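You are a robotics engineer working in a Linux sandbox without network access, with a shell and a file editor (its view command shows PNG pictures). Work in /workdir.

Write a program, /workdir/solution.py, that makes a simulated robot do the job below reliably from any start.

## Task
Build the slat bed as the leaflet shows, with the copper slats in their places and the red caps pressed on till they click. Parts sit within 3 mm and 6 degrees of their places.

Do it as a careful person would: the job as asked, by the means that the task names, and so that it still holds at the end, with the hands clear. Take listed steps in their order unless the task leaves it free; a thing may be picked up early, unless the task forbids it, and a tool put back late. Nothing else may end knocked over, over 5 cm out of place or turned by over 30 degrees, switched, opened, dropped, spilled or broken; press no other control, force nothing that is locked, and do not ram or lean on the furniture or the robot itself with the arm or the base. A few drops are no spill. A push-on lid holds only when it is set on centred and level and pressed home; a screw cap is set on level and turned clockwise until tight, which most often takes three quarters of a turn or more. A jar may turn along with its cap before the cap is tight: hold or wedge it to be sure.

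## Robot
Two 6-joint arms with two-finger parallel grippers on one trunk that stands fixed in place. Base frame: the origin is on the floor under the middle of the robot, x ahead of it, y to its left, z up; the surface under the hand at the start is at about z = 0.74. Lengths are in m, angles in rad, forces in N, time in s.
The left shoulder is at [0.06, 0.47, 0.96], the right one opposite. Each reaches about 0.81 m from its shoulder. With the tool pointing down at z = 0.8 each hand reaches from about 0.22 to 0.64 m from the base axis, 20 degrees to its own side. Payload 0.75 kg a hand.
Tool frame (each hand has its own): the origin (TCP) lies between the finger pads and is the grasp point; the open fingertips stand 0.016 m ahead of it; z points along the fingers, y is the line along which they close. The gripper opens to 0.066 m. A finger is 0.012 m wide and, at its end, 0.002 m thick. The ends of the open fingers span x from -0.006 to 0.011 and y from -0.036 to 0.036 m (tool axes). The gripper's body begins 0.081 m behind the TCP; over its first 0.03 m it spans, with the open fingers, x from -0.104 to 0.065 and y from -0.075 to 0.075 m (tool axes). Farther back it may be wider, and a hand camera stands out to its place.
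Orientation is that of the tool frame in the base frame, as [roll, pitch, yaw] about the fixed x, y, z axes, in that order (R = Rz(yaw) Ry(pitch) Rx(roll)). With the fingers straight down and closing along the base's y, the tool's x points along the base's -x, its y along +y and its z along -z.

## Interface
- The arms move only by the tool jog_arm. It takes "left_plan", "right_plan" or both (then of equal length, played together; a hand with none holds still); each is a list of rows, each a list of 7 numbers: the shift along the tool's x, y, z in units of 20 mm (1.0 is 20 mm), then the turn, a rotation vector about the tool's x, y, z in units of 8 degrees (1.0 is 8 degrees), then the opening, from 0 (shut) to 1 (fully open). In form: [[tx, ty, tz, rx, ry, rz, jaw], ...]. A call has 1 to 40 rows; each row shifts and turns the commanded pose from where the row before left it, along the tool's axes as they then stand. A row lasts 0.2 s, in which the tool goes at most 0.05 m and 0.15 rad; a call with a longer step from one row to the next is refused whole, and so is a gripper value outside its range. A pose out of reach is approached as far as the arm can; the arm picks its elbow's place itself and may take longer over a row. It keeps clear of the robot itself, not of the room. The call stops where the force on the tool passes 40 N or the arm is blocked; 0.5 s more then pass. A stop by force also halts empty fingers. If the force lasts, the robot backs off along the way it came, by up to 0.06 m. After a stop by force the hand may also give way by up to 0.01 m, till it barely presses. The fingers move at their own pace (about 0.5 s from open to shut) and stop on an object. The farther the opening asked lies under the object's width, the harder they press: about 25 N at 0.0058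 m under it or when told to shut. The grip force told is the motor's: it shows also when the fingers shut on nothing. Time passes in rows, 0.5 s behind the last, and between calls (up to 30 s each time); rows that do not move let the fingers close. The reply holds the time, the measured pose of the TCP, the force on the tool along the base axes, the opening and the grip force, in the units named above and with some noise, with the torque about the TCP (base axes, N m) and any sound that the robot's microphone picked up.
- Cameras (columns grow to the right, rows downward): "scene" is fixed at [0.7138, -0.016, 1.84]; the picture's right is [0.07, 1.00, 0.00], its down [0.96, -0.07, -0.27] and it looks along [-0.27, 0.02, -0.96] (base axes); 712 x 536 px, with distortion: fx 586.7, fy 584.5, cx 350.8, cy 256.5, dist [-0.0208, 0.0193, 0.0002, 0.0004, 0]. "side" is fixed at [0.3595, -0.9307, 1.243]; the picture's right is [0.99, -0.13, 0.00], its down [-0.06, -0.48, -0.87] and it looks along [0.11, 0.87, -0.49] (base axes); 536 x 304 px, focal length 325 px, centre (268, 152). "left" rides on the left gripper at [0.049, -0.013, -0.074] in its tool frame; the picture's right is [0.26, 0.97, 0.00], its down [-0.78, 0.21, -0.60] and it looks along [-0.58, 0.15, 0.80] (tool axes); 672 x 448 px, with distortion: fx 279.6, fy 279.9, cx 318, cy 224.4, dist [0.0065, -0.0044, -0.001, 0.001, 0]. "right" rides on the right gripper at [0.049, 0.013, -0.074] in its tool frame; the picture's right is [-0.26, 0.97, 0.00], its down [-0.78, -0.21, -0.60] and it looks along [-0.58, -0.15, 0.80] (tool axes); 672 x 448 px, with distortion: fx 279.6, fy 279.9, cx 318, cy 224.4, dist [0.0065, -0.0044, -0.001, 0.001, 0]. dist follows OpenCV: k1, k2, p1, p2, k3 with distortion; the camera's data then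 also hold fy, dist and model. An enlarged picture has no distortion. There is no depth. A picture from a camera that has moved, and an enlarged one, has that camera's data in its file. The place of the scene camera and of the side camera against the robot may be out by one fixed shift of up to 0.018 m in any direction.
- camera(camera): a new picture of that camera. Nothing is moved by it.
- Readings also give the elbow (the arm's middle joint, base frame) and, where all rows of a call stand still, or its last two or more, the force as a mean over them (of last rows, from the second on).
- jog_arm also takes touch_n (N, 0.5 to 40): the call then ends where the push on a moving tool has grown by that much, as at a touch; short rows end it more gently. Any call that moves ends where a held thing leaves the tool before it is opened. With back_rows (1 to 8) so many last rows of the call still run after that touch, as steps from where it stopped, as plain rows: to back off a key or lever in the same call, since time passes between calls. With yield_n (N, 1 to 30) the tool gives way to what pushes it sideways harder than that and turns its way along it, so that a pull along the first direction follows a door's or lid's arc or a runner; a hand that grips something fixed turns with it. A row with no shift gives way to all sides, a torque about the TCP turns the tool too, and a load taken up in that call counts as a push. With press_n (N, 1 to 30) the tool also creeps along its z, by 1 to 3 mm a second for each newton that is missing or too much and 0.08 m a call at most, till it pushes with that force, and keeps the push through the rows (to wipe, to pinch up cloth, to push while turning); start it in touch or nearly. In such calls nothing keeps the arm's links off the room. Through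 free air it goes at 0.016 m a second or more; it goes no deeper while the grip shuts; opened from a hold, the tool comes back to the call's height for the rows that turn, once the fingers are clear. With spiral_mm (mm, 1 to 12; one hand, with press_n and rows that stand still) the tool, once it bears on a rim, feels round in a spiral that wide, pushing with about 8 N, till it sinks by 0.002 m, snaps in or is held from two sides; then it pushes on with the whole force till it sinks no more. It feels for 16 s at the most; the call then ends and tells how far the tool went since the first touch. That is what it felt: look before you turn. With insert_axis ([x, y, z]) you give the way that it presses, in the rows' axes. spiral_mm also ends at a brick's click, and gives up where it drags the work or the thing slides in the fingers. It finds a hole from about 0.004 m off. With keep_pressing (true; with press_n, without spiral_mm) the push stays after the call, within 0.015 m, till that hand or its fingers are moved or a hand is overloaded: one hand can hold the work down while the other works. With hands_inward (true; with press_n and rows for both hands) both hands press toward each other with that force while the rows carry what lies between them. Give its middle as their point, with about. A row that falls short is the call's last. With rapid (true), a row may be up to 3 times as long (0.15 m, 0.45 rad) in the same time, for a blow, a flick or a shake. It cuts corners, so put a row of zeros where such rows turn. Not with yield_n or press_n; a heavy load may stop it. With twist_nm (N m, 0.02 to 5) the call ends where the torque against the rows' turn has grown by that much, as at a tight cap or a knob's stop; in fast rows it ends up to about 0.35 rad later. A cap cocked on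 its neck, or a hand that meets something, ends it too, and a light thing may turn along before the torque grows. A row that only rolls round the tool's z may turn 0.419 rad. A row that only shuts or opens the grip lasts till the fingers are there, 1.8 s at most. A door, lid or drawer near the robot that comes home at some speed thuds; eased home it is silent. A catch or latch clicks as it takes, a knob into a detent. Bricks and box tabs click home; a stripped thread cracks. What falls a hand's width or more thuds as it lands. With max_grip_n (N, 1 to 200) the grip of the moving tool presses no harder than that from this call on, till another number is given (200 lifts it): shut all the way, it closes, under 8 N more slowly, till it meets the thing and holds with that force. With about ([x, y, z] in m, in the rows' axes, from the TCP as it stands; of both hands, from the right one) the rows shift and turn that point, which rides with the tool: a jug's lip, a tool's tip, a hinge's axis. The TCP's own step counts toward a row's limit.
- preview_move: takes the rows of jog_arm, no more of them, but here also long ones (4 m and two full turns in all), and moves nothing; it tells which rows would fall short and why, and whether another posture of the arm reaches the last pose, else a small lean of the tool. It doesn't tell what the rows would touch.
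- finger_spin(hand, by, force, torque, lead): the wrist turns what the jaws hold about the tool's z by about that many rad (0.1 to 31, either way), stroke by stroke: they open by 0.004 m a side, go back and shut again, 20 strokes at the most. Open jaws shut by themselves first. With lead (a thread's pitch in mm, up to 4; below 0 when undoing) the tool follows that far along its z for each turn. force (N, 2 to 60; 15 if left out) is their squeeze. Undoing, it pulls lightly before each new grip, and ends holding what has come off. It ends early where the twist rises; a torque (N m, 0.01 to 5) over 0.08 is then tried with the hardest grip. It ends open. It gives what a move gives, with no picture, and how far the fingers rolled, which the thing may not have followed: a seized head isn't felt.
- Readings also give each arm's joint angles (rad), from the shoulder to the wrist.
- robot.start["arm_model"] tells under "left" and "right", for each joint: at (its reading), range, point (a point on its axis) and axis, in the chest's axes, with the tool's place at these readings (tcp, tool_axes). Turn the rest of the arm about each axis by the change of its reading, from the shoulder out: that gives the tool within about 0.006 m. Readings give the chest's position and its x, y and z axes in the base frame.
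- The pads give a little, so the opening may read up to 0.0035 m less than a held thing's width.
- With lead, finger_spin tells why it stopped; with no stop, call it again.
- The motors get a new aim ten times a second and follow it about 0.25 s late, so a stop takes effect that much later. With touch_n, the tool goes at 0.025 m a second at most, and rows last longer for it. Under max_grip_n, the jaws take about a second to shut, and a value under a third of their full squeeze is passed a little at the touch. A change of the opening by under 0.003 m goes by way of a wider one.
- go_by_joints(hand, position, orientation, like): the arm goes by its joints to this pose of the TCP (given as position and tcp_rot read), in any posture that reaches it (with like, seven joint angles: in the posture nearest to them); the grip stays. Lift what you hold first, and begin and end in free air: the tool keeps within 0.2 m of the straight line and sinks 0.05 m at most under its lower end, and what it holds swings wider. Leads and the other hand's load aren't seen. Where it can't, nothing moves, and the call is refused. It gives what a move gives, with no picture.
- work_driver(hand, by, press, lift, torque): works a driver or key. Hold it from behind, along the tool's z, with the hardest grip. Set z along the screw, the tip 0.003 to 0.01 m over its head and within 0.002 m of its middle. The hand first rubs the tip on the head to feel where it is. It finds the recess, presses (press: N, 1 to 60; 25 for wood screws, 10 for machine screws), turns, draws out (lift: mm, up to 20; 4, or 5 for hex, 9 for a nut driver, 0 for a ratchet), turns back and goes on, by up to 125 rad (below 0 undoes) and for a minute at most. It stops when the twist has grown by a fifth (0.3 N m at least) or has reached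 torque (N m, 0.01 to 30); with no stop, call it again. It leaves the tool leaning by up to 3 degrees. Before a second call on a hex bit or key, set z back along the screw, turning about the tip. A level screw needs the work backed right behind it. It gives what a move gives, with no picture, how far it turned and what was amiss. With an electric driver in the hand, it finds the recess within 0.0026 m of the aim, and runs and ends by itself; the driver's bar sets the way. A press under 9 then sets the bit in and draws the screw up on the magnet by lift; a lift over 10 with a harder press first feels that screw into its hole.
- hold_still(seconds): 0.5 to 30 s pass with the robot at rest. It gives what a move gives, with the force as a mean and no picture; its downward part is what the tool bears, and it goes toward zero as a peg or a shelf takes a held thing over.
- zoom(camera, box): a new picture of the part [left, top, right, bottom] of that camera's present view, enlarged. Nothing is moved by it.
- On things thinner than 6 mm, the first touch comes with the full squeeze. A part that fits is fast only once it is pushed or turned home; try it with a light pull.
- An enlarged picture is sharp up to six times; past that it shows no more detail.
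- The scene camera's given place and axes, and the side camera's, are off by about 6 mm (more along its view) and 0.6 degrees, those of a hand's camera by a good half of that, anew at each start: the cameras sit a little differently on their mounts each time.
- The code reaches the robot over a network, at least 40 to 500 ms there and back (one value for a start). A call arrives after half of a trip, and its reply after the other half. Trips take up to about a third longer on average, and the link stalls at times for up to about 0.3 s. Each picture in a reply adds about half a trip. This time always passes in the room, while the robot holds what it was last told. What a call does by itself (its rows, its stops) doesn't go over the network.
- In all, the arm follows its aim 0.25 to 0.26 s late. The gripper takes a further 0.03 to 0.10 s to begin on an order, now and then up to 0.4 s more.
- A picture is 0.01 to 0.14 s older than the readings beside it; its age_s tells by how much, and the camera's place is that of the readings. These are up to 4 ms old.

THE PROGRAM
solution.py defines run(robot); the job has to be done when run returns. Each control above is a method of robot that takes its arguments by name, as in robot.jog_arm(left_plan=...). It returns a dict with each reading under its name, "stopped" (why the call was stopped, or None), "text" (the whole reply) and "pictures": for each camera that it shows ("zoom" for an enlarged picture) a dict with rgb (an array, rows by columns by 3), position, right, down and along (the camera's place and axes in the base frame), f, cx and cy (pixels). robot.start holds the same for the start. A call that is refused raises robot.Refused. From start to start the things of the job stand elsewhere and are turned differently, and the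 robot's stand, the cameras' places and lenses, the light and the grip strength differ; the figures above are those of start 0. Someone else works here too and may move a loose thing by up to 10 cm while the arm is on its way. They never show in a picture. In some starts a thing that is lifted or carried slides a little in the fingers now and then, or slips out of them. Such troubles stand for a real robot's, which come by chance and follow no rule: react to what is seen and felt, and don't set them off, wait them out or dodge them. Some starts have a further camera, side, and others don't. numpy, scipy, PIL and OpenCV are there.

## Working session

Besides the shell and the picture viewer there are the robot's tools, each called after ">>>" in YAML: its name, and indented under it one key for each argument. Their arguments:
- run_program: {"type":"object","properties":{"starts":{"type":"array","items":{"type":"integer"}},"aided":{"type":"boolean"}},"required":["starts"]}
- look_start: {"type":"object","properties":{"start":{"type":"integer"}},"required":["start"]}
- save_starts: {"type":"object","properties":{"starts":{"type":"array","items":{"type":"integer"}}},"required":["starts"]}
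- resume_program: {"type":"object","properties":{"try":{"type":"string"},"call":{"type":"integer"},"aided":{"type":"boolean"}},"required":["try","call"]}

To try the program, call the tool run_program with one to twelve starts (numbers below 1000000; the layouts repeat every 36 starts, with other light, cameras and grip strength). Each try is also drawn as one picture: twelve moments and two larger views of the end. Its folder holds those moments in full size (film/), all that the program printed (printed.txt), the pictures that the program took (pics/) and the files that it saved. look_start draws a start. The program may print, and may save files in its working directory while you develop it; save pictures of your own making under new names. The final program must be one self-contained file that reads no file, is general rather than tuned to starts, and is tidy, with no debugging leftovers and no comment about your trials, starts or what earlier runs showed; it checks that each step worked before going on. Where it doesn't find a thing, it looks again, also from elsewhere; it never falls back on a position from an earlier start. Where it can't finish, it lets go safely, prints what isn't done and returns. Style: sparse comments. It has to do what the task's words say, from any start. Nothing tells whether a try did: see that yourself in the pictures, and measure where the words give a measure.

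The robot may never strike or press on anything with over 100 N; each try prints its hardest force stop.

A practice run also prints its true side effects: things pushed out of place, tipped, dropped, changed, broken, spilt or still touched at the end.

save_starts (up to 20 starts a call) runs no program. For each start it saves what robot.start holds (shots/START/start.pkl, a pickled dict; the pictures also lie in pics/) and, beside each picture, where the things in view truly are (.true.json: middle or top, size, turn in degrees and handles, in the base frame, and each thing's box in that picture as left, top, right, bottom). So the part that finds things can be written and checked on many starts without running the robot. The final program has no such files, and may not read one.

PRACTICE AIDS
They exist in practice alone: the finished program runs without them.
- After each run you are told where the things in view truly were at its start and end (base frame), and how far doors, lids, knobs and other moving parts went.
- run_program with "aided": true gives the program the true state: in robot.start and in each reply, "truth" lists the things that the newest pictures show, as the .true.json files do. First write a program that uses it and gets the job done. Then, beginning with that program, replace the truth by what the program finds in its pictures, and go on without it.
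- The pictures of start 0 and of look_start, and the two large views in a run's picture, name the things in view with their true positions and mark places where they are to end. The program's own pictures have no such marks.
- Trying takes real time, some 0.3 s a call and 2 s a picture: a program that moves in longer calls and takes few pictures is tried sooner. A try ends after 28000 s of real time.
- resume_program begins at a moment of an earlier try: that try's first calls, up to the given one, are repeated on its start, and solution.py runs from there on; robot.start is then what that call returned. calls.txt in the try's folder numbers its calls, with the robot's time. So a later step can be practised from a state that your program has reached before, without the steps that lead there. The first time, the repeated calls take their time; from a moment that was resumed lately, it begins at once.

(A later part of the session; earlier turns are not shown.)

```bash
cd /workdir; wc -l src/*.py; cat src/a_geometry.py
```

```text
  388 src/a_geometry.py
  373 src/b_vision.py
  290 src/c_arm.py
  174 src/d_cell.py
  677 src/e_job.py
 1902 total
"""Builds the slat bed of the leaflet with both arms.

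Things are located by fitting their edges to the camera pictures. One Kalman filter holds their
places together with the errors of the cameras and arms, so each picture also calibrates the robot.
"""
import contextlib
import functools
import itertools
import re
from collections import namedtuple

import cv2
import numpy as np
from scipy.spatial import ConvexHull

cv2.setNumThreads(1)

MM = 1e-3
TABLE = 0.74
CRUISE = TABLE + 0.108          # nothing that travels hangs lower than this
COPPER_SLOTS = (3, 5, 6, 8)
PITCH = 26
FULL_OPENING = 0.066


class Trouble(Exception):
    """A step did not work out."""


# ---------------------------------------------------------------- poses

def pose(p=(0, 0, 0), R=None):
    T = np.eye(4)
    T[:3, 3] = p
    if R is not None:
        T[:3, :3] = R
    return T


def rot_x(a):
    c, s = np.cos(a), np.sin(a)
    return np.array([[1, 0, 0], [0, c, -s], [0, s, c]])


def rot_y(a):
    c, s = np.cos(a), np.sin(a)
    return np.array([[c, 0, s], [0, 1, 0], [-s, 0, c]])


def rot_z(a):
    c, s = np.cos(a), np.sin(a)
    return np.array([[c, -s, 0], [s, c, 0], [0, 0, 1]])


def flat(x, y, z, yaw=0.0):
    return pose((x, y, z), rot_z(yaw))


def yaw_of(T):
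    return np.arctan2(T[1, 0], T[0, 0])


def twist(v):
    return pose(v[:3], cv2.Rodrigues(np.array(v[3:], float))[0])


def untwist(T):
    return np.r_[T[:3, 3], cv2.Rodrigues(T[:3, :3])[0].ravel()]


def inv(T):
    return pose(-T[:3, 3] @ T[:3, :3], T[:3, :3].T)


def carry(T, points):
    return np.asarray(points) @ T[:3, :3].T + T[:3, 3]


def raised(T, height):
    return pose((0, 0, height)) @ T


def backed(T, distance):
    return T @ pose((0, 0, -distance))


def between(A, B, share):
    return A @ twist(share * untwist(inv(A) @ B))


def pointing(heading, lean):
    """Tool axes for fingers that point down and lean toward a heading."""
    return rot_z(heading) @ rot_y(np.pi - lean)


def spread(mm, degrees):
    return np.r_[np.broadcast_to(mm, 3) * MM, np.radians(np.broadcast_to(degrees, 3))]


# ---------------------------------------------------------------- shapes (in mm)

def corners(xs, ys, zs):
    return np.array(list(itertools.product(xs, ys, zs)), float)


def rectangle(x0, x1, y0, y1, z):
    return [(x0, y0, z), (x1, y0, z), (x1, y1, z), (x0, y1, z)]


def rounded(half_x, half_y, radius, z):
    return [(sx * (half_x - radius) + radius * np.cos(a), sy * (half_y - radius) + radius * np.sin(a), z)
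            for k, (sx, sy) in enumerate([(1, 1), (-1, 1), (-1, -1), (1, -1)])
            for a in (k + np.arange(4) / 3) * np.pi / 2]


def circle(x, y, z, radius, n):
    return [(x + radius * np.cos(a), y + radius * np.sin(a), z) for a in np.arange(n) * 2 * np.pi / n]


def along_edges(edges, step):
    """Points along line segments, with their directions, segment numbers and spacings."""
    first, run = edges[:, 0], edges[:, 1] - edges[:, 0]
    length = np.linalg.norm(run, axis=1)
    count = np.maximum(1, (length / step).astype(int))
    k = np.repeat(np.arange(len(edges)), count)
    share = (np.arange(len(k)) - np.repeat(np.cumsum(count) - count, count) + 0.5) / count[k]
    return first[k] + run[k] * share[:, None], (run / length[:, None])[k], k, (length / count)[k]


class Shape:
    """Edges to be seen, and convex solids that hide things or collide."""

    def __init__(self):
        self.edges, self.hulls, self.posts = [], [], []
        self.usual = 0.66       # share of the edges that a right fit mostly finds

    def line(self, points, closed=False):
        points = np.array(points, float) * MM
        self.edges += list(zip(points, np.roll(points, -1, 0)))[:None if closed else -1]

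    def solid(self, points):
        self.hulls.append(np.array(points, float) * MM)

    def prism(self, near, far):
        self.line(near, True)
        self.line(far, True)
        for pair in zip(near, far):
            self.line(pair)

    def plate(self, profile, thickness):
        self.prism(*([(x, y, z) for x, z in profile] for y in (-thickness / 2, thickness / 2)))

    def block(self, near, far):
        self.prism(near, far)
        self.solid(near + far)

    def post(self, x, y, radius, z0, z1):
        self.posts.append(np.array([x, y, radius, z0, z1]) * MM)
        self.solid(circle(x, y, z0, radius, 8) + circle(x, y, z1, radius, 8))

    def done(self):
        self.edges = np.array(self.edges)
        planes = [np.unique(ConvexHull(h).equations.round(7), axis=0) for h in self.hulls]
        most = max(map(len, planes))
        self.planes = np.array([np.resize(p, (most, 4)) for p in planes])
        vertices = np.vstack(self.hulls)
        self.low, self.high = vertices.min(0), vertices.max(0)
        self.box = corners(*zip(self.low, self.high))
        self.vertices = vertices
        self.skin = np.vstack([vertices, along_edges(self.edges, 5 * MM)[0]])
        return self


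FLOOR, BLOCK_TOP, PIN_TOP, COMB_Y, PIN_X, PIN_Y = 6.9, 49.4, 66, 54, 143, 76
COMB_BASE, COMB_TOP, NOTCH_FLOOR, FENCE_BASE, CAP_TOP = 9.1, 38.3, 20.5, 4.5, 16.8
NOTCHES = (np.arange(10) - 4.5) * PITCH
TRAY_SIZE, TRAY_FLOOR, HOLDER_FLOOR, TRAY_COMBS = (170, 137.5), 5, 9, (107.5, 77.5)
RACK_SIZE = (100, 138.5)


def frame_shape():
    s = Shape()
    length, width, wall, inner, block = 152, 90, 43.2, 86.4, (136.2, 148)
    s.line(rectangle(-length, length, -width, width, 2.9), True)
    s.line(rectangle(-block[0], block[0], -inner, inner, FLOOR), True)
    s.solid(corners((-length, length), (-width, width), (0, FLOOR)))
    near, far, top, bevel = COMB_Y - 2.5, COMB_Y + 2.5, BLOCK_TOP, 2
    middle = [(-near, FLOOR), (-near, top - bevel), (bevel - near, top), (near - bevel, top),
              (near, top - bevel), (near, FLOOR)]
    outer = [(far, FLOOR), (far, top - bevel), (far + bevel, top), (86, top), (86, FLOOR)]
    for e in (1, -1):
        s.line([(-length, e * width, 2.9), (-length, e * width, wall), (length, e * width, wall),
                (length, e * width, 2.9)])
        s.line([(-block[0], e * inner, wall), (block[0], e * inner, wall)])
        s.line([(e * length, -inner, 45.4), (e * length, inner, 45.4)])
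        s.solid(corners((-length, length), (e * width, e * inner), (0, wall)))
        s.solid(corners((e * length, e * block[1]), (-inner, inner), (0, 45.4)))
        for profile in (middle, outer, [(-y, z) for y, z in outer]):
            s.line([(e * block[0], y, z) for y, z in profile])
            s.line([(e * block[1], y, z) for y, z in profile[1:-1]])
            for y, z in profile[1:-1]:
                s.line([(e * x, y, z) for x in block])
            s.solid([(e * x, y, z) for y, z in profile for x in block])
        for y in (PIN_Y, -PIN_Y):
            s.post(e * PIN_X, y, 3.5, top, PIN_TOP - 1.1)
            s.line(circle(e * PIN_X, y, PIN_TOP - 1.1, 3.5, 12), True)
            s.line(circle(e * PIN_X, y, PIN_TOP, 2.4, 8), True)
    return s.done()


def pan_shape():
    s = Shape()
    s.usual = 0.5
    s.line(rounded(100, 37, 6, 19), True)
    s.line(rounded(97.5, 34.5, 4, 19), True)
    s.line(rounded(100, 37, 6, 0.5), True)
    s.solid(corners((-97, 97), (-34, 34), (0, 2)))
    for e in (1, -1):
        s.solid(corners((-94, 94), (e * 34.7, e * 36.8), (0, 19)))
        s.solid(corners((e * 97.7, e * 99.8), (-31, 31), (0, 19)))
    return s.done()


def comb_shape():
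    s = Shape()
    length, top, bevel = 147, COMB_TOP, 2
    profile = [(length, top), (length, bevel), (length - bevel, 0), (bevel - length, 0),
               (-length, bevel), (-length, top)]
    for x in NOTCHES:
        profile += [(x - 4, top), (x - 2, top - bevel), (x - 2, NOTCH_FLOOR), (x + 2, NOTCH_FLOOR),
                    (x + 2, top - bevel), (x + 4, top)]
    s.plate(profile, 4)
    s.solid(corners((bevel - length, length - bevel), (-2, 2), (0, NOTCH_FLOOR)))
    for a, b in zip(np.r_[-length, NOTCHES + 2], np.r_[NOTCHES - 2, length]):
        tooth = [(a, bevel), (b, bevel), (a, top - bevel), (b, top - bevel), (a + bevel, top), (b - bevel, top)]
        s.solid([(x, y, z) for x, z in tooth for y in (-2, 2)])
    return s.done()


def slat_shape():
    s = Shape()
    half = [(83, 0), (85, 2), (85, 19.2), (64, 19.2), (64, 37.6), (62, 39.6)]
    s.plate(half + [(-x, z) for x, z in half[::-1]], 2.6)
    for piece in (half[:3], [(64, 0)] + half[4:]):
        s.solid([(e * x, y, z) for x, z in piece for e in (1, -1) for y in (-1.3, 1.3)])
    return s.done()


def fence_shape():
    s = Shape()
    s.block(rectangle(-152, 152, -10, 10, 0), rectangle(-152, 152, -10, 10, FENCE_BASE))
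    s.block(rectangle(-104.6, 104.6, -2.8, 2.8, FENCE_BASE), rectangle(-104.6, 104.6, -2.8, 2.8, 35.3))
    for x in (PIN_X, -PIN_X):
        s.line(circle(x, 0, FENCE_BASE, 4.3, 12), True)
    return s.done()


def cap_shape():
    s = Shape()
    s.post(0, 0, 8, 0, CAP_TOP - 0.8)
    s.line(circle(0, 0, CAP_TOP - 0.8, 8, 16), True)
    s.line(circle(0, 0, 0, 8, 16), True)
    return s.done()


def tray_shape(size, holders):
    s = Shape()
    x, y = size
    s.line(rounded(x, y, 12, 9), True)
    s.line(rounded(x - 4, y - 4, 8, 9), True)
    s.solid(corners((4 - x, x - 4), (4 - y, y - 4), (0, TRAY_FLOOR)))
    for e in (1, -1):
        s.solid(corners((12 - x, x - 12), (e * (y - 4), e * y), (0, 9)))
        s.solid(corners((e * (x - 4), e * x), (12 - y, y - 12), (0, 9)))
        s.solid(corners((e * (holders[0] - 5), e * (holders[0] + 5)), holders[1:], (TRAY_FLOOR, 20)))
    return s.done()


@functools.lru_cache(None)
def finger_shape(opening_mm):
    s = Shape()
    g = opening_mm / 2
    levels = [(16.5, -3, 10, 0, 2.5), (0, -9, 13, 0, 9), (-22, -18, 18, 1.5, 20), (-46, -29, 31, 4, 29),
              (-75, -24, 24, 6, 29)]
    for e in (1, -1):
        faces = [rectangle(x0, x1, e * (g + y0), e * (g + y1), z) for z, x0, x1, y0, y1 in levels]
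        for near, far in zip(faces, faces[1:]):
            s.block(near, far)
    return s.done()


def hand_shape():
    s = Shape()
    s.block(rectangle(-24, 24, -78, 78, -73), rectangle(-36, 33, -78, 78, -102))
    s.block(rectangle(-42, 42, -40, 40, -102), rectangle(-42, 42, -42, 42, -235))
    s.block(rectangle(-110, -40, -27, 27, -92), rectangle(-120, -40, -27, 27, -122))
    s.block(rectangle(-120, -40, -27, 27, -122), rectangle(-82, -40, -27, 27, -141))
    s.block(rectangle(42, 62, -27, 27, -70), rectangle(24, 68, -27, 27, -94))
    return s.done()


def link_shape():
    s = Shape()
    s.block(rectangle(-45, 45, -50, 50, -45), rectangle(-40, 40, -42, 42, 300))
    return s.done()


def backdrop_shape():
    """Space kept free for what stands behind the work, such as the leaflet."""
    s = Shape()
    s.block(rectangle(0, 300, -900, 900, 0), rectangle(130, 300, -900, 900, 330))
    return s.done()


def sweep_shape():
    """The frame with room for the fingers that slide it."""
    s = Shape()
    s.block(rectangle(-160, 160, -98, 98, 0), rectangle(-160, 160, -98, 98, 60))
    return s.done()


FRAME, HAND, LINK, BACKDROP, SWEEP = frame_shape(), hand_shape(), link_shape(), backdrop_shape(), sweep_shape()
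TRAY, RACK = tray_shape(TRAY_SIZE, (100, 65, 120)), tray_shape(RACK_SIZE, (50, -128, 128))

# Where a part may be gripped: places along and across it, height of the fingertips, width between them.
# roll turns all that about the part's length; push is how much deeper the fingers feel for the ground.
Spot = namedtuple("Spot", "offsets walls tip width cost roll push", defaults=(0, 0, 0))
# turns: symmetry; wide, slack: opening added to take it and to let it go; weight in N
Kind = namedtuple("Kind", "name shape turns wide slack weight spots")
MAKESHIFT = 4                   # spots that cost this much serve only to pick up a fallen part


def edge_spots(height, tip):
    return tuple(Spot((-26, 0, 26), (e * height / 2,), tip, height, MAKESHIFT, e * np.pi / 2, 5.5) for e in (1, -1))


PAN = Kind("pan", pan_shape(), 2, 18, 10, 1.3, (Spot((-40, -20, 0, 20, 40), (35.8, -35.8), 4.5, 2.7),))
COMB = Kind("comb", comb_shape(), 2, 16, 7, 3.2, (
    Spot((-52, -26, 0, 26, 52), (0,), 16, 4), Spot((-26, 0, 26), (0,), 29, 4, MAKESHIFT), *edge_spots(COMB_TOP, 0.5)))
SLAT = Kind("slat", slat_shape(), 2, 13, 7, 1.2, (
    Spot((-40, -27, -14, 0, 14, 27, 40), (0,), 18, 2.6), Spot((-40, 0, 40), (0,), 31, 2.6, MAKESHIFT),
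    Spot((-76, 76), (0,), 7, 2.6, MAKESHIFT), *edge_spots(39.6, 1.2)))
FENCE = Kind("fence", fence_shape(), 2, 18, 6, 1.7, (Spot((-50, -25, 0, 25, 50), (0,), 15, 5.6), *edge_spots(35.3, 1.5)))
CAP = Kind("cap", cap_shape(), 12, 20, 10, 0, (
    Spot((0,), (0,), 3, 16), Spot((0,), (0,), 7, 16, 1), Spot((0,), (0,), 10.6, 16, 3), Spot((-3.5,), (0,), 4, 16, 3.5)))


def distance_to(shape, T, points, limit):
    local = (points - T[:3, 3]) @ T[:3, :3]
    local = local[((local > shape.low - limit) & (local < shape.high + limit)).all(1)]
    if not len(local):
        return limit
    planes = shape.planes.reshape(-1, 4)
    depth = (local @ planes[:, :3].T + planes[:, 3]).reshape(len(local), *shape.planes.shape[:2])
    return min(limit, depth.max(2).min())


def gap(these, those, limit=0.02):
    """Least distance, up to the limit, between two lists of (shape, pose)."""
    for (a, A), (b, B) in itertools.product(these, those):
        box = carry(inv(A) @ B, b.box)
        if (box.min(0) < a.high + limit).all() and (box.max(0) > a.low - limit).all():
            limit = min(distance_to(a, A, carry(B, b.skin), limit), distance_to(b, B, carry(A, a.skin), limit))
            if limit <= 0:
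                break
    return limit


def lowest(bodies):
    return min((shape.vertices @ T[2, :3]).min() + T[2, 3] for shape, T in bodies)


def hidden(eye, points, bodies):
    """Which points the bodies hide from the eye."""
    out = np.zeros(len(points), bool)
    for shape, T in bodies:
        origin, rays = (eye - T[:3, 3]) @ T[:3, :3], (points - eye) @ T[:3, :3] + 1e-12
        a, b = (shape.low - origin) / rays, (shape.high - origin) / rays
        enter, leave = np.minimum(a, b).max(1), np.maximum(a, b).min(1)
        near = np.flatnonzero(~out & (np.maximum(enter, 0) < np.minimum(leave, 1)))
        if len(near):
            height = shape.planes[..., :3] @ origin + shape.planes[..., 3] + 0.35 * MM
            outside = height.max(1) > 0.004
            planes = shape.planes[outside]
            slope = (rays[near] @ planes[..., :3].reshape(-1, 3).T).reshape(len(near), *planes.shape[:2])
            t = -height[outside] / (slope + 1e-15)
            out[near] = (np.where(slope < 0, t, 0).max(2) < np.where(slope >= 0, t, 1).min(2)).any(1)
    return out
```

```bash
cd /workdir; cat src/b_vision.py
```

```text
# ---------------------------------------------------------------- estimation

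class World:
    """Deviations of all uncertain poses from their nominal values, with one joint covariance."""

    def __init__(self):
        self.x = np.zeros(0)
        self.cov = np.zeros((0, 0))

    def allot(self):
        self.x, self.cov = np.pad(self.x, (0, 6)), np.pad(self.cov, (0, 6))
        return np.arange(len(self.x) - 6, len(self.x))


class Node:
    """An uncertain pose in the frame of its parent."""

    def __init__(self, world, nominal, sigma, parent=None):
        self.world, self.slots = world, world.allot()
        self.reset(nominal, sigma, parent)

    def reset(self, nominal, sigma, parent=None):
        self.nominal, self.parent = nominal, parent
        self.fade(0, sigma)

    def fade(self, keep, sigma):
        self.world.x[self.slots] *= keep
        self.world.cov[self.slots] *= keep
        self.world.cov[:, self.slots] *= keep
        self.loosen(sigma * np.sqrt(1 - keep ** 2))

    def loosen(self, sigma):
        self.world.cov[self.slots, self.slots] += sigma ** 2

    @property
    def local(self):
        return self.nominal @ twist(self.world.x[self.slots])

    @property
    def T(self):
        return self.local if self.parent is None else self.parent.T @ self.local

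    def lineage(self):
        return [self] + (self.parent.lineage() if self.parent else [])

    def axes(self):
        """Twists in the world (velocity at its origin, spin) per unit of the six deviations."""
        T = self.T
        R = T[:3, :3]
        return np.block([[R, np.cross(T[:3, 3], R.T).T], [np.zeros((3, 3)), R]])

    def sensitivity(self):
        out = np.zeros((6, len(self.world.x)))
        for node in self.lineage():
            out[:, node.slots] = node.axes()
        return out


def doubt(node, other, points):
    """Greatest level standard deviation of points riding on one node, against another."""
    S = node.sensitivity() - other.sensitivity()
    moves = S[:3] + np.cross(S[3:].T, np.asarray(points)[:, None]).transpose(0, 2, 1)
    return np.sqrt(((moves[:, :2] @ node.world.cov) * moves[:, :2]).sum(2).max())


class Thing:
    def __init__(self, name, shape, node, kind=None):
        self.name, self.shape, self.node, self.kind = name, shape, node, kind
        self.seat, self.homes = None, []

    @property
    def T(self):
        return self.node.T

    @property
    def body(self):
        return self.shape, self.T

    def box(self):
        return carry(self.T, self.shape.box)


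# ---------------------------------------------------------------- pictures

class View:
    def __init__(self, picture, node):
        self.node, self.rgb, self.f = node, picture["rgb"], picture["f"]
        self.centre = np.array([picture["cx"], picture["cy"]]) - 0.5
        self.size = np.array(self.rgb.shape[1::-1])
        if "dist" in picture:
            K = np.array([[self.f, 0, self.centre[0]], [0, picture["fy"], self.centre[1]], [0, 0, 1]])
            square = K.copy()
            square[1, 1] = self.f
            self.rgb = cv2.undistort(self.rgb, K, np.array(picture["dist"], float), None, square)
        self.log = cv2.GaussianBlur(np.log(self.rgb.astype("f4") + 12), (0, 0), 0.7)
        self.maps = {}

    def pixel(self, points):
        local = carry(inv(self.node.T), points)
        return self.centre + self.f * local[..., :2] / np.maximum(local[..., 2:], 1e-3)

    def colour(self, points):
        u = self.pixel(points).astype("f4").reshape(-1, points.shape[-2], 2)
        return cv2.remap(self.log, u[..., 0], u[..., 1], cv2.INTER_LINEAR).reshape(points.shape)

    def edge_map(self, radius):
        """Edge strength in eight directions, smeared by the radius, on a grid of half that radius."""
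        if radius not in self.maps:
            cell = radius // 2
            gx, gy = (cv2.Sobel(self.log, -1, *d, scale=1 / 8) for d in ((1, 0), (0, 1)))
            xx, xy, yy = (gx * gx).mean(2), (gx * gy).mean(2), (gy * gy).mean(2)
            strength, angle = np.sqrt(xx + yy), 0.5 * np.arctan2(2 * xy, xx - yy)
            U, V = np.meshgrid(*(np.arange(n, dtype="f4") for n in self.size))
            dx, dy = np.cos(angle), np.sin(angle)
            ridge = strength > 0.012
            for e in (1, -1):
                ridge &= strength >= cv2.remap(strength, U + e * dx, V + e * dy, cv2.INTER_LINEAR)
            y, x = np.nonzero(ridge)
            weight = 1 / (1 + (0.03 / strength[y, x]) ** 2)
            maps = np.zeros((8, self.size[1] // cell + 1, self.size[0] // cell + 1), "f4")
            for k, m in enumerate(maps):
                np.maximum.at(m, (y // cell, x // cell),
                              weight * np.maximum(0, np.cos(2 * angle[y, x] - k * np.pi / 4)) ** 4)
                m[:] = cv2.GaussianBlur(cv2.dilate(m, np.ones((3, 3), "u1")), (0, 0), 1.2)
                m -= 0.5 * cv2.blur(m, (17, 17))
            self.maps[radius] = maps
        return self.maps[radius]

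    def edges_across(self, u, normal, reach):
        """Offsets and weights of the picture's edges along short lines through the pixels."""
        steps = np.arange(-reach - 1, reach + 1.01, 0.5)
        profile = 0
        for side in (-1.5, 0, 1.5):
            at = u[:, None] + normal[:, None] * steps[:, None] + side * normal[:, None, ::-1] * (1, -1)
            at = at.astype("f4")
            profile = profile + cv2.remap(self.log, at[..., 0], at[..., 1], cv2.INTER_CUBIC,
                                          borderMode=cv2.BORDER_REPLICATE) / 3
        slope = np.sqrt(((profile[:, 2:] - profile[:, :-2]) ** 2).mean(2))
        left, mid, right = slope[:, :-2], slope[:, 1:-1], slope[:, 2:]
        weight = ((mid > left) & (mid >= right) & (mid > 0.012)) * mid ** 2 / (mid ** 2 + 0.03 ** 2)
        offset = steps[2:-2] + 0.25 * (left - right) / np.minimum(left - 2 * mid + right, -1e-9) * (weight > 0)
        best = np.argsort(-weight, 1)[:, :3]
        return np.take_along_axis(offset, best, 1), np.take_along_axis(weight, best, 1)

    def outline(self, thing, bodies, spacing=6):
        """Points on the visible edges of a thing, in its frame, with directions and weights."""
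        camera, T = self.node.T, thing.T
        eye, edges = carry(inv(T), camera[:3, 3]), [thing.shape.edges]
        for x, y, radius, z0, z1 in thing.shape.posts:
            dx, dy = eye[:2] - (x, y)
            if np.hypot(dx, dy) > 1.2 * radius:
                for a in np.arctan2(dy, dx) + np.array([1, -1]) * np.arccos(radius / np.hypot(dx, dy)):
                    edges.append([[(x + radius * np.cos(a), y + radius * np.sin(a), z) for z in (z0, z1)]])
        points, directions, k, step = along_edges(np.vstack(edges), 1.2 * MM)
        M = inv(camera) @ T
        local, run = carry(M, points), directions @ M[:3, :3].T
        z = np.maximum(local[:, 2:], 1e-3)
        u = self.centre + self.f * local[:, :2] / z
        stride = self.f * np.linalg.norm(run[:, :2] - local[:, :2] * run[:, 2:] / z, axis=1) / z[:, 0] * step
        stride *= (z[:, 0] > 0.02) & (u > 3).all(1) & (u < self.size - 4).all(1)
        total = np.bincount(k, stride)
        reached = np.cumsum(stride) - (np.cumsum(total) - total)[k]
        every = (total / np.clip(total // spacing, 1, 40))[k] + 1e-9
        i = np.flatnonzero((np.floor(reached / every + 0.5) > np.floor((reached - stride) / every + 0.5))
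                           & (total[k] > 2.5) & (stride > 0))
        i = i[~hidden(camera[:3, 3], carry(T, points[i]), bodies)]
        weight = 1 / np.sqrt(np.maximum(1, np.bincount(k[i], minlength=1)[k[i]] / 4))
        return points[i], directions[i], weight * min(1, 40 / (weight.sum() + 1e-9))


class Fit:
    """Moves the world's estimate until the edges of some things lie on those of one picture."""

    def __init__(self, view, things, bodies):
        self.view, self.things, self.bodies = view, things, bodies
        self.world = world = view.node.world
        nodes = {n for leaf in [view.node] + [t.node for t in things] for n in leaf.lineage()}
        slots = np.sort(np.concatenate([n.slots for n in nodes]))
        variance, axes = np.linalg.eigh(world.cov[np.ix_(slots, slots)])
        live = variance > 1e-12
        self.gain = world.cov[:, slots] @ (axes[:, live] / np.sqrt(variance[live]))
        self.origin, self.z = world.x.copy(), np.zeros(live.sum())
        self.share, self.count = dict.fromkeys(things, 0.0), dict.fromkeys(things, 0)
        self.posterior = np.eye(len(self.z))
        if self.sample():
            self.solve()
        self.T = things[0].T
        world.x = self.origin.copy()

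    def accept(self):
        self.put(self.z)
        self.world.cov -= self.gain @ (np.eye(len(self.z)) - self.posterior) @ self.gain.T

    def put(self, z):
        self.z = z
        self.world.x = self.origin + self.gain @ z

    def sample(self):
        bodies = self.bodies()
        sets = [(thing, *self.view.outline(thing, bodies)) for thing in self.things]
        self.sets = [s for s in sets if len(s[1])]
        return bool(self.sets)

    def project(self):
        """Pixels of the edge points, their normals, and how the pixels move with z."""
        camera, eye, out = self.view.node.T, self.view.node.sensitivity(), []
        for thing, points, directions, _ in self.sets:
            T = thing.T
            at = carry(T, points)
            local, run = carry(inv(camera), at), directions @ (camera[:3, :3].T @ T[:3, :3]).T
            slant = local[:, :2] / local[:, 2:]
            tangent = run[:, :2] - slant * run[:, 2:]
            normal = tangent[:, ::-1] * (-1, 1) / (np.linalg.norm(tangent, axis=1)[:, None] + 1e-12)
            shift = (camera[:3, :2].T - slant[:, :, None] * camera[:3, 2]) * self.view.f / local[:, 2:, None]
            motion = np.concatenate([shift, np.cross(at[:, None], shift)], 2)
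            out.append((self.view.centre + self.view.f * slant, normal, motion,
                        (thing.node.sensitivity() - eye) @ self.gain))
        return out

    def search(self):
        """Starting points for the fit, found by a coarse to fine random search."""
        rng, sets = np.random.default_rng(0), self.project()
        picks = [slice(None, None, 1 + len(s[0]) * len(sets) // 320) for s in sets]
        u, normal = (np.vstack([s[k][i] for s, i in zip(sets, picks)]) for k in (0, 1))
        moves = np.vstack([s[2][i] @ s[3] for s, i in zip(sets, picks)])
        facing = np.round(np.arctan2(normal[:, 1], normal[:, 0]) * 8 / np.pi).astype(int)[:, None] % 8
        _, size, axes = np.linalg.svd(moves.reshape(-1, len(self.z)) / np.sqrt(len(u)), full_matrices=False)
        size, axes = size[size > 0.6], axes[size > 0.6]
        if np.linalg.norm(size) < 2:
            return []
        moves, u = (moves @ axes.T).astype("f4"), u.astype("f4")[..., None] + 0.5

        def value(trials, radius):
            maps = self.view.edge_map(radius)
            cell = ((u + moves @ trials.T.astype("f4")) / (radius // 2)).astype("i4")
            found = maps[facing, cell[:, 1].clip(0, maps.shape[1] - 1), cell[:, 0].clip(0, maps.shape[2] - 1)]
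            return found.mean(0) - 0.003 * (trials ** 2).sum(1)

        radius = int(np.clip(2 ** np.ceil(np.log2(np.linalg.norm(size) / 3.5)), 2, 16))
        trials = 1.2 * rng.normal(size=(600 * min(radius, 4), len(size)))
        trials[0] = 0
        while radius >= 2:
            for _ in range(2):
                trials, best = trials[np.argsort(-value(trials, radius))[:400]], []
                while len(trials) and len(best) < 20:
                    best.append(trials[0])
                    trials = trials[np.linalg.norm((trials - trials[0]) * size, axis=1) > radius]
                trials = np.repeat(best, 30, 0)
                trials += rng.normal(size=trials.shape) * np.minimum(0.5, 0.4 * radius / size)
                trials = np.vstack([best, trials])
            radius //= 2
        return [b @ axes for b in best[:4]]

    def refine(self, reach):
        sets = self.project()
        J = np.vstack([np.einsum("ni,nij->nj", normal, motion) @ S for _, normal, motion, S in sets])
        offset, weight = self.view.edges_across(*(np.vstack([s[k] for s in sets]) for k in (0, 1)), reach)
        trust = np.concatenate([s[3] for s in self.sets])
        step = np.zeros(len(self.z))
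        for sigma in np.geomspace(max(reach / 2, 0.8), 0.8, 6):
            match = weight * np.exp(-0.5 * ((offset - (J @ step)[:, None]) / sigma) ** 2)
            total = match.sum(1) + 1e-9
            strength = trust * total / (total + 0.15) / sigma ** 2
            H = (J.T * strength) @ J + np.eye(len(step))
            step = np.linalg.solve(H, J.T @ (strength * (match * offset).sum(1) / total) - self.z)
        self.put(self.z + step)
        self.posterior = np.linalg.inv(H)
        hits = np.split(match.max(1), np.cumsum([len(s[1]) for s in self.sets])[:-1])
        self.share, self.count = dict.fromkeys(self.things, 0.0), dict.fromkeys(self.things, 0)
        for (thing, *_), hit in zip(self.sets, hits):
            self.share[thing], self.count[thing] = hit.mean(), len(hit)
        return np.average([h.mean() for h in hits], weights=[s[3].sum() for s in self.sets]) \
            - 0.002 * self.z @ self.z

    def solve(self):
        tried = []
        for z in [self.z] + self.search():
            self.put(z)
            self.refine(4)
            tried.append((self.refine(2.5), self.z))
        self.put(max(tried, key=lambda t: t[0])[1])
        if self.sample():
            for reach in (3, 2, 2):
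                self.score = self.refine(reach)


# ---------------------------------------------------------------- rough search

class Chart:
    """A picture laid flat on a level above the table."""
    CELL = 0.003
    X, Y = np.meshgrid(np.arange(0.15, 0.85, CELL), np.arange(-0.95, 0.7, CELL), indexing="ij")

    def __init__(self, view, height):
        self.z = TABLE + height * MM
        log = view.colour(np.dstack([self.X, self.Y, np.full_like(self.X, self.z)]))
        self.valid = cv2.erode((log.min(2) > 2.6).astype("u1"), np.ones((3, 3), "u1")) > 0
        self.log = log
        red, green, blue = log.transpose(2, 0, 1)
        self.warm, self.yellow = red - green, green - blue
        wood = self.valid & (self.X > 0.38) & (abs(self.Y + 0.1) < 0.5) & (self.warm > 0.03)
        for tint in (self.warm, self.yellow):
            tint -= np.median(tint[wood]) if wood.any() else 0

    def table_edge(self):
        tint = (self.warm + self.yellow)[:, abs(self.Y[0] + 0.1) < 0.5]
        step = np.median(tint[3:] - tint[:-3], axis=1)
        return self.X[np.argmax(step[:100]), 0] + 1.5 * self.CELL

    def rectangles(self, half, mask, edge_weight, count):
        """The best places for a rectangle that has edges all round and is filled with the mask."""
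        gx, gy = (cv2.Sobel(self.log, -1, *d, scale=1 / 8) * self.valid[..., None] for d in ((0, 1), (1, 0)))
        layers = np.dstack([(gx * gx).mean(2), (gx * gy).mean(2), (gy * gy).mean(2), mask * self.valid])
        a, b = (int(round(h * MM / self.CELL)) for h in half)
        rows, columns = np.nonzero(cv2.blur(layers[..., 3], (2 * b + 1, 2 * b + 1)) > 0.1)
        if not len(rows):
            return []
        hull = cv2.convexHull(np.c_[rows, columns].astype("f4"))[:, 0]
        found = []
        for yaw in np.radians(np.arange(0, 180, 1.5)):
            R = rot_z(yaw)[:2, :2]
            low = (hull @ R).min(0) - (a + 3, b + 3)
            size = ((hull @ R).max(0) - low + (a + 4, b + 4)).astype(int)
            M = np.c_[R[::-1, ::-1], (R @ low)[::-1]]
            turned = cv2.warpAffine(layers.astype("f4"), M, tuple(size[::-1].tolist()),
                                    flags=cv2.WARP_INVERSE_MAP | cv2.INTER_LINEAR)
            xx, xy, yy, inside = cv2.split(turned)
            c, s = map(float, R[:, 0])
            lengthwise = c * c * xx + 2 * c * s * xy + s * s * yy
            crosswise = xx + yy - lengthwise
            soft = xx + yy + 0.025 ** 2
            ends = cv2.blur(np.maximum(lengthwise - crosswise, 0) / soft, (2 * b - 1, 2)) + 0.03
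            sides = cv2.blur(np.maximum(crosswise - lengthwise, 0) / soft, (2, 2 * a - 1)) + 0.03
            edges = ends[:-2 * a, b:-b] * ends[2 * a:, b:-b] * sides[a:-a, :-2 * b] * sides[a:-a, 2 * b:]
            score = edges ** (edge_weight / 4) * cv2.blur(inside, (2 * b + 1, 2 * a + 1))[a:-a, b:-b]
            for _ in range(count):
                _, best, _, (j, i) = cv2.minMaxLoc(score)
                found.append((best, *(R @ (low + (i + a, j + b)) * self.CELL + (self.X[0, 0], self.Y[0, 0])), yaw))
                score[max(0, i - a):i + a, max(0, j - b - 2):j + b + 2] = 0
        kept = []
        for score, x, y, yaw in sorted(found, reverse=True):
            local = [abs(carry(inv(T), (x, y, TABLE)))[:2] for T in kept]
            if score > 0.02 and all((d > np.array(half) * MM * (0.5, 1)).any() for d in local):
                kept.append(flat(x, y, TABLE, yaw))
            if len(kept) == count:
                break
        return kept

    def red_spots(self):
        red = self.valid & (self.warm > 0.15) & (self.yellow < -0.05) & (self.warm - self.yellow > 0.38)
        _, _, stats, centres = cv2.connectedComponentsWithStats(red.astype("u1"))
        return [flat(self.X[0, 0] + i * self.CELL, self.Y[0, 0] + j * self.CELL, TABLE)
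                for (_, _, w, h, area), (j, i) in sorted(zip(stats[1:], centres[1:]), key=lambda s: -s[0][4])
                if area >= 7 and max(w, h) <= 14]


def candidates(view, name):
    """Likely places of a thing on the table, best first."""
    chart = Chart(view, {"frame": 40, "pan": 22, "fence": 12, "cap": 12}.get(name, 8))
    grey = chart.warm + chart.yellow < -0.13
    if name == "frame":
        return chart.rectangles((152, 90), chart.warm < -0.24, 0.3, 2)
    if name == "tray":
        return chart.rectangles(TRAY_SIZE, grey & (chart.warm > -0.24), 1, 2)
    if name == "rack":
        return chart.rectangles(RACK_SIZE, (grey | (chart.warm > 0.2)) & (chart.warm > -0.26), 1, 3)
    if name == "pan":
        return chart.rectangles((99, 36), grey & (chart.warm > -0.26), 1, 4)
    if name == "fence":
        return chart.rectangles((152, 10), (chart.yellow > 0.28) & (chart.warm < 0.25), 0.3, 3)
    return chart.red_spots() if name == "cap" else []
```

```bash
cd /workdir; cat src/c_arm.py
```

```text
# ---------------------------------------------------------------- arms

UPPER_ARM, ELBOW_SET, FOREARM, WRIST_TO_TOOL = 0.3, 0.0596, 0.3, 0.1997
JOINT_LOW = np.array([-2.9, -1.2, 0.42, -2.2, 0.22, -2.95])
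JOINT_HIGH = np.array([2.9, 1.195, 2.75, 2.2, 2.1, 2.95])
FLEX = spread(0.6, 0.15)        # what the model of an arm leaves unexplained in any one posture
GIVE = np.array([4, 4.2, 3.8, 8, 8, 8]) * MM      # rad that the joints yield per N m
PAD = np.array([3, 0, 10]) * MM
ROW = np.repeat([0.02, np.radians(8)], 3)
SLIGHT = np.array([0.6, 1.5, 1.5, 1.5, 1.5, 1.5]) * MM      # joint moves that are not worth making


def links(q):
    """Poses of upper arm, forearm and tool, from the shoulder."""
    upper = rot_z(q[0]) @ rot_y(q[1])
    fore = upper @ rot_y(q[2])
    tool = fore @ rot_z(q[3]) @ rot_y(q[4]) @ rot_z(q[5])
    elbow = upper @ (ELBOW_SET, 0, UPPER_ARM)
    return pose(R=upper), pose(elbow, fore), pose(elbow + FOREARM * fore[:, 2] + WRIST_TO_TOOL * tool[:, 2], tool)


def joint_axes(q, base):
    """Twists of the tool (velocity at the world's origin, spin) per turn of each joint."""
    upper, fore, tool = (base @ T for T in links(q))
    spins = np.array([base[:3, 2], upper[:3, 1], fore[:3, 1], fore[:3, 2],
                      fore[:3, :3] @ rot_z(q[3])[:, 1], tool[:3, 2]])
    pivots = [base[:3, 3]] * 2 + [fore[:3, 3]] + [tool[:3, 3] - WRIST_TO_TOOL * tool[:3, 2]] * 3
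    return np.vstack([np.cross(pivots, spins).T, spins.T])


def posture(T):
    """Joint angles, elbow up, for a tool pose given from the shoulder; None out of reach."""
    x, y, z = T[:3, 3] - WRIST_TO_TOOL * T[:3, 2]
    upper, kink = np.hypot(ELBOW_SET, UPPER_ARM), np.arctan2(ELBOW_SET, UPPER_ARM)
    cosine = (x * x + y * y + z * z - upper ** 2 - FOREARM ** 2) / (2 * upper * FOREARM)
    if abs(cosine) > 1:
        return None
    bend, waist = np.arccos(cosine), np.arctan2(y, x)
    lift = np.arctan2(np.hypot(x, y), z) - np.arctan2(FOREARM * np.sin(bend), upper + FOREARM * cosine) - kink
    M = (rot_z(waist) @ rot_y(lift + bend + kink)).T @ T[:3, :3]
    return np.array([waist, lift, bend + kink, np.arctan2(M[1, 2], M[0, 2]), np.arccos(np.clip(M[2, 2], -1, 1)),
                     np.arctan2(M[2, 1], -M[2, 0])])


def trail(q, weight=0):
    """How far the joints end from their aims when they came upward (first row) or downward in angle."""
    out = np.sin(q[1] + 0.2)
    torque = -weight * joint_axes(q, pose(-links(q)[2][:3, 3]))[2]
    return MM * (np.array([[-1.6, 3 + 6 * out, 1.7, -1.5, 1, -1.4], [1.6, 17 + 27 * out, 12, 1.5, 3.8, 1.4]])
                 + torque * [[0, 2.2, 3.8, 8, 8, 0], [0, 6.3, 3.8, 8, 8, 0]])


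def eased(steps):
    return (1 - np.cos(np.pi * np.arange(1, steps + 1) / steps)) / 2


class Joints(Node):
    """The chain from shoulder to tool; its deviations are the errors of the joint readings."""
    q = np.zeros(6)

    @property
    def error(self):
        return self.world.x[self.slots]

    @property
    def local(self):
        return links(self.q + self.error)[2]

    def axes(self):
        return joint_axes(self.q + self.error, self.parent.T)


def camera_pose(picture):
    u, _, vt = np.linalg.svd(np.c_[picture["right"], picture["down"], picture["along"]])
    return pose(picture["position"], u @ vt)


class Arm:
    def __init__(self, world, start, side):
        self.side, self.outward = side, 1 if side == "left" else -1
        self.signs = np.array([-1, 1, 1, -1, 1, -1]) if side == "left" else np.ones(6)
        self.shoulder = np.add(start["chest position"], start["arm_model"][side]["point"][1])
        self.base = Node(world, pose(self.shoulder), spread(6, 0.8))
        self.joints = Joints(world, pose(), np.array([15, 20, 20, 40, 50, 50]) * MM, self.base)
        self.tool = Node(world, pose(), FLEX, self.joints)
        self.pads = Node(world, pose(PAD), spread(0, 0), self.tool)
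        self.joints.q = self.angles(start)
        self.aim_at(self.q)
        mount = inv(pose(self.shoulder) @ links(self.q)[2]) @ camera_pose(start["pictures"][side])
        self.camera = Node(world, mount, spread(3, 0.45), self.tool)
        self.rest = np.array([1.45 * self.outward, -0.2, 1.85, 0, 1.4, 0])
        self.opening = self.asked = FULL_OPENING
        self.held, self.grip, self.busy = None, None, False

    @property
    def q(self):
        return self.joints.q

    @property
    def T(self):
        return self.tool.T

    @property
    def lost(self):
        """Whether the fingers have shut further than what they held allows."""
        return self.held is not None and self.opening < self.grip.spot.width * MM / 3

    def angles(self, reply):
        """The coarse joint readings, made to agree with the finer reading of the tool's position."""
        q = np.delete(reply[self.side + "_joint angles"], 2) * self.signs
        at = links(q)[2][:3, 3]
        return q + np.linalg.pinv(joint_axes(q, pose(-at))[:3]) @ (reply[self.side + "_position"] - self.shoulder - at)

    def update(self, reply):
        q = self.angles(reply)
        self.tool.fade(np.exp(-np.linalg.norm(q - self.q) / 0.5), FLEX)
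        self.joints.q, self.opening = q, reply[self.side + "_opening"]

    def aim_at(self, q):
        self.aim, self.command = q, links(q)[2]

    def solve(self, T, spare=0.0):
        q = posture(inv(self.base.T) @ T @ inv(self.tool.local))
        if q is not None:
            q = q - self.joints.error
            if (q > JOINT_LOW + spare).all() and (q < JOINT_HIGH - spare).all() \
                    and q[2] > JOINT_LOW[2] + min(5 * spare, 0.15):
                return q
        return None

    def need(self, T):
        q = self.solve(T, -0.02)
        if q is None:
            raise Trouble(f"the {self.side} hand cannot reach {T[:3, 3].round(3)}")
        return q

    def drawn_in(self, T):
        """The pose, brought nearer to the shoulder if it lies just out of reach."""
        inward = (self.shoulder - T[:3, 3]) * (1, 1, 0)
        poses = (pose(d * inward / np.linalg.norm(inward)) @ T for d in np.arange(0, 0.06, 0.003))
        return next((P for P in poses if self.solve(P, 0.002) is not None), T)

    def bodies(self, q=None, opening=None, loaded=True):
        base = self.base.T
        upper, fore, tool = (base @ T for T in links((self.q if q is None else q) + self.joints.error))
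        tool = tool @ self.tool.local
        out = gripper(tool, self.opening if opening is None else opening) + [(LINK, fore), (LINK, upper)]
        if self.held and loaded:
            out.append((self.held.shape, tool @ inv(self.T) @ self.held.T))
        return out

    def line(self, *poses, start=None):
        """Postures along straight lines from the tool's pose through these."""
        out = []
        for A, B in zip([self.T if start is None else start, *poses], poses):
            move = untwist(inv(A) @ B)
            length = max(np.linalg.norm(move[:3]), np.linalg.norm(move[3:]) / 5)
            out += [self.need(A @ twist(share * move)) for share in eased(1 + int(np.sqrt(length / 0.002)))]
        return out

    def swing(self, first, last):
        """Postures from one to another, the arm tipped up where anything would hang too low."""
        steps = 2 + int(np.abs((last - first) * (1.8, 1.8, 1.2, 1, 1, 1)).max() / 0.1)
        floor = min(CRUISE, *(lowest(self.bodies(q)) for q in (first, last)))
        out = []
        for share in eased(steps):
            q = first + share * (last - first)
            for _ in range(3):
                bodies = self.bodies(q)
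                short = floor - lowest(bodies)
                if short > MM:
                    q = q - (0, short / max(0.3, np.linalg.norm(bodies[0][1][:2, 3] - self.shoulder[:2])), 0, 0, 0, 0)
            out.append(q)
        return out

    def lead(self, postures):
        """Aims that lead each joint by as much as friction and weight make it trail."""
        at, lag, way, out = self.q, self.q - self.aim, np.zeros(6), []
        for q in postures:
            moving = (abs(q - at) > SLIGHT) | ((q - at) * way > 0)
            way = np.where(moving, np.sign(q - at), way)
            lag = np.where(moving, np.where(way > 0, *trail(q, self.held.kind.weight if self.held else 0)), lag)
            at = np.where(moving, q, at)
            out.append(at - lag)
        return out

    def rows(self, aims):
        """Steps of jog_arm, without the jaw, through the aims. The robot takes them to two decimals."""
        out = []
        for aim in aims:
            for count in itertools.count(1):
                poses = [links(self.aim + (aim - self.aim) * i / count)[2] for i in range(count + 1)]
                steps = np.array([untwist(inv(A) @ B) for A, B in zip(poses, poses[1:])])
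                if (np.linalg.norm(steps.reshape(-1, 2, 3), axis=2) < (0.048, 0.145)).all():
                    break
            for T in poses[1:]:
                row = (untwist(inv(self.command) @ T) / ROW).round(2)
                self.command = self.command @ twist(row * ROW)
                out.append(row.tolist())
            self.aim = aim
        return out

    def miss(self, T, marks):
        """Level and upright distance of points that ride on the tool from where they lie at a pose."""
        error = carry(self.T, marks) - carry(T, marks)
        return np.linalg.norm(error[:, :2], axis=1).max(), abs(error[:, 2]).max()

    def lookout(self, tool):
        """The pose from which the hand looks at a grip before it goes down to it."""
        T = backed(tool, 0.075)
        if self.solve(T) is None:
            T = raised(backed(tool, 0.03), 0.05)
        return self.drawn_in(raised(T, max(0, CRUISE - lowest(gripper(T, FULL_OPENING)))))

    def viewpoints(self, target, distances, elevations, swings, rolls=(0,)):
        """Postures from which the hand's camera looks between the fingers at the target."""
        eye = self.camera.local[:3, 3]
        sight = (0, 0, -0.005) - eye
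        sight /= np.linalg.norm(sight)
        axis = np.cross(sight, (0, 0, 1))
        straighten = twist(np.r_[0, 0, 0, axis / np.linalg.norm(axis) * np.arccos(sight[2])])[:3, :3]
        bearing = np.arctan2(*(target - self.shoulder)[1::-1])
        for distance, elevation, swing, roll in itertools.product(distances, elevations, swings, rolls):
            R = pointing(bearing + np.radians(swing), np.radians(90 - elevation)) @ rot_z(np.radians(roll))
            T = pose(target - distance * R[:, 2] - R @ straighten @ eye, R @ straighten)
            q = self.solve(T, 0.08)
            if q is not None and T[0, 3] > 0.18 and lowest(self.bodies(q, FULL_OPENING)) > CRUISE + 0.015:
                yield q


def gripper(T, opening):
    return [(finger_shape(int(np.ceil(opening / MM))), T), (HAND, T)]


# ---------------------------------------------------------------- grips

LONG_WALL = Kind("wall", FRAME, 2, 18, 10, 0, (Spot((-110, -75, -40, 0, 40, 75, 110), (88.2, -88.2), 20, 3.6),))
END_WALL = Kind("end", FRAME, 2, 18, 10, 0, (Spot((-32, 0, 32), (144, -144), 27, 16),))
LEANS = (-30, -20, -10, 0, 10, 20, 28, 35, 42, 48)

# T: pose of the tool in the frame of the part
Grip = namedtuple("Grip", "T cost spot")
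# grip: number among the kind's grips; at: pose of the part, turned as the grip sees it
Hold = namedtuple("Hold", "cost grip at tool q")


@functools.lru_cache(None)
def grips(kind):
    out = []
    for spot in kind.spots:
        for offset, wall, lean in itertools.product(spot.offsets, spot.walls, LEANS):
            R = pointing(0, np.radians(lean))
            drop = -min(R[2] @ (x, 0, 16.5) for x in (-3, 10))
            T = pose(R=rot_x(spot.roll)) @ pose((offset * MM - R[0] @ PAD, wall * MM, (spot.tip + drop) * MM), R)
            off_centre = (offset / 45) ** 2 if kind.shape is not FRAME else 0
            out.append(Grip(T, spot.cost + (2 if spot.push else 0.7) * (lean / 40) ** 2 + 1.5 * (lean > 45) + off_centre, spot))
    return out


def strain(q):
    """Cost of a posture near the ends of the arm's ranges, at full stretch or with a straight wrist."""
    excess = np.maximum(0, [(q[1] - 1.03) / 0.2, (0.85 - q[2]) / 0.3, (0.6 - q[4]) / 0.3, abs(q[3]) - 1.1, abs(q[5]) - 2.3])
    return excess @ excess


def holds(arm, kind, T, makeshift=False):
    """The grips of a part at a pose that an arm can reach and lift from, best first."""
    out = []
    for turn in range(kind.turns):
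        at = T @ flat(0, 0, 0, 2 * np.pi * turn / kind.turns)
        for number, grip in enumerate(grips(kind)):
            tool = at @ grip.T
            if tool[2, 2] < -0.5 and (makeshift or grip.spot.cost < MAKESHIFT):
                q = arm.solve(tool, 0.02)
                if q is not None and all(arm.solve(P, 0.02) is not None for P in (raised(tool, 0.05), backed(tool, 0.035))):
                    out.append(Hold(grip.cost + strain(q) + 6 * tool[2, 1] ** 2, number, at, tool, q))
    return sorted(out, key=lambda h: h.cost)


@functools.lru_cache(None)
def grips_agree(kind, first, second, turn):
    """Whether two hands have room on one part."""
    a, b = grips(kind)[first], grips(kind)[second]
    A, B = a.T, flat(0, 0, 0, np.pi * turn) @ b.T
    if abs(A[0, 3] - B[0, 3]) < 0.04 or (A[0, 3] - B[0, 3]) * (A[0, 2] - B[0, 2]) >= 0:
        return False
    return all(gap(gripper(backed(A, i), (a.spot.width + 17) * MM), gripper(backed(B, j), 0.03), 0.015) >= 0.015
               for i, j in ((0, 0), (0, 0.04), (0.04, 0)))
```

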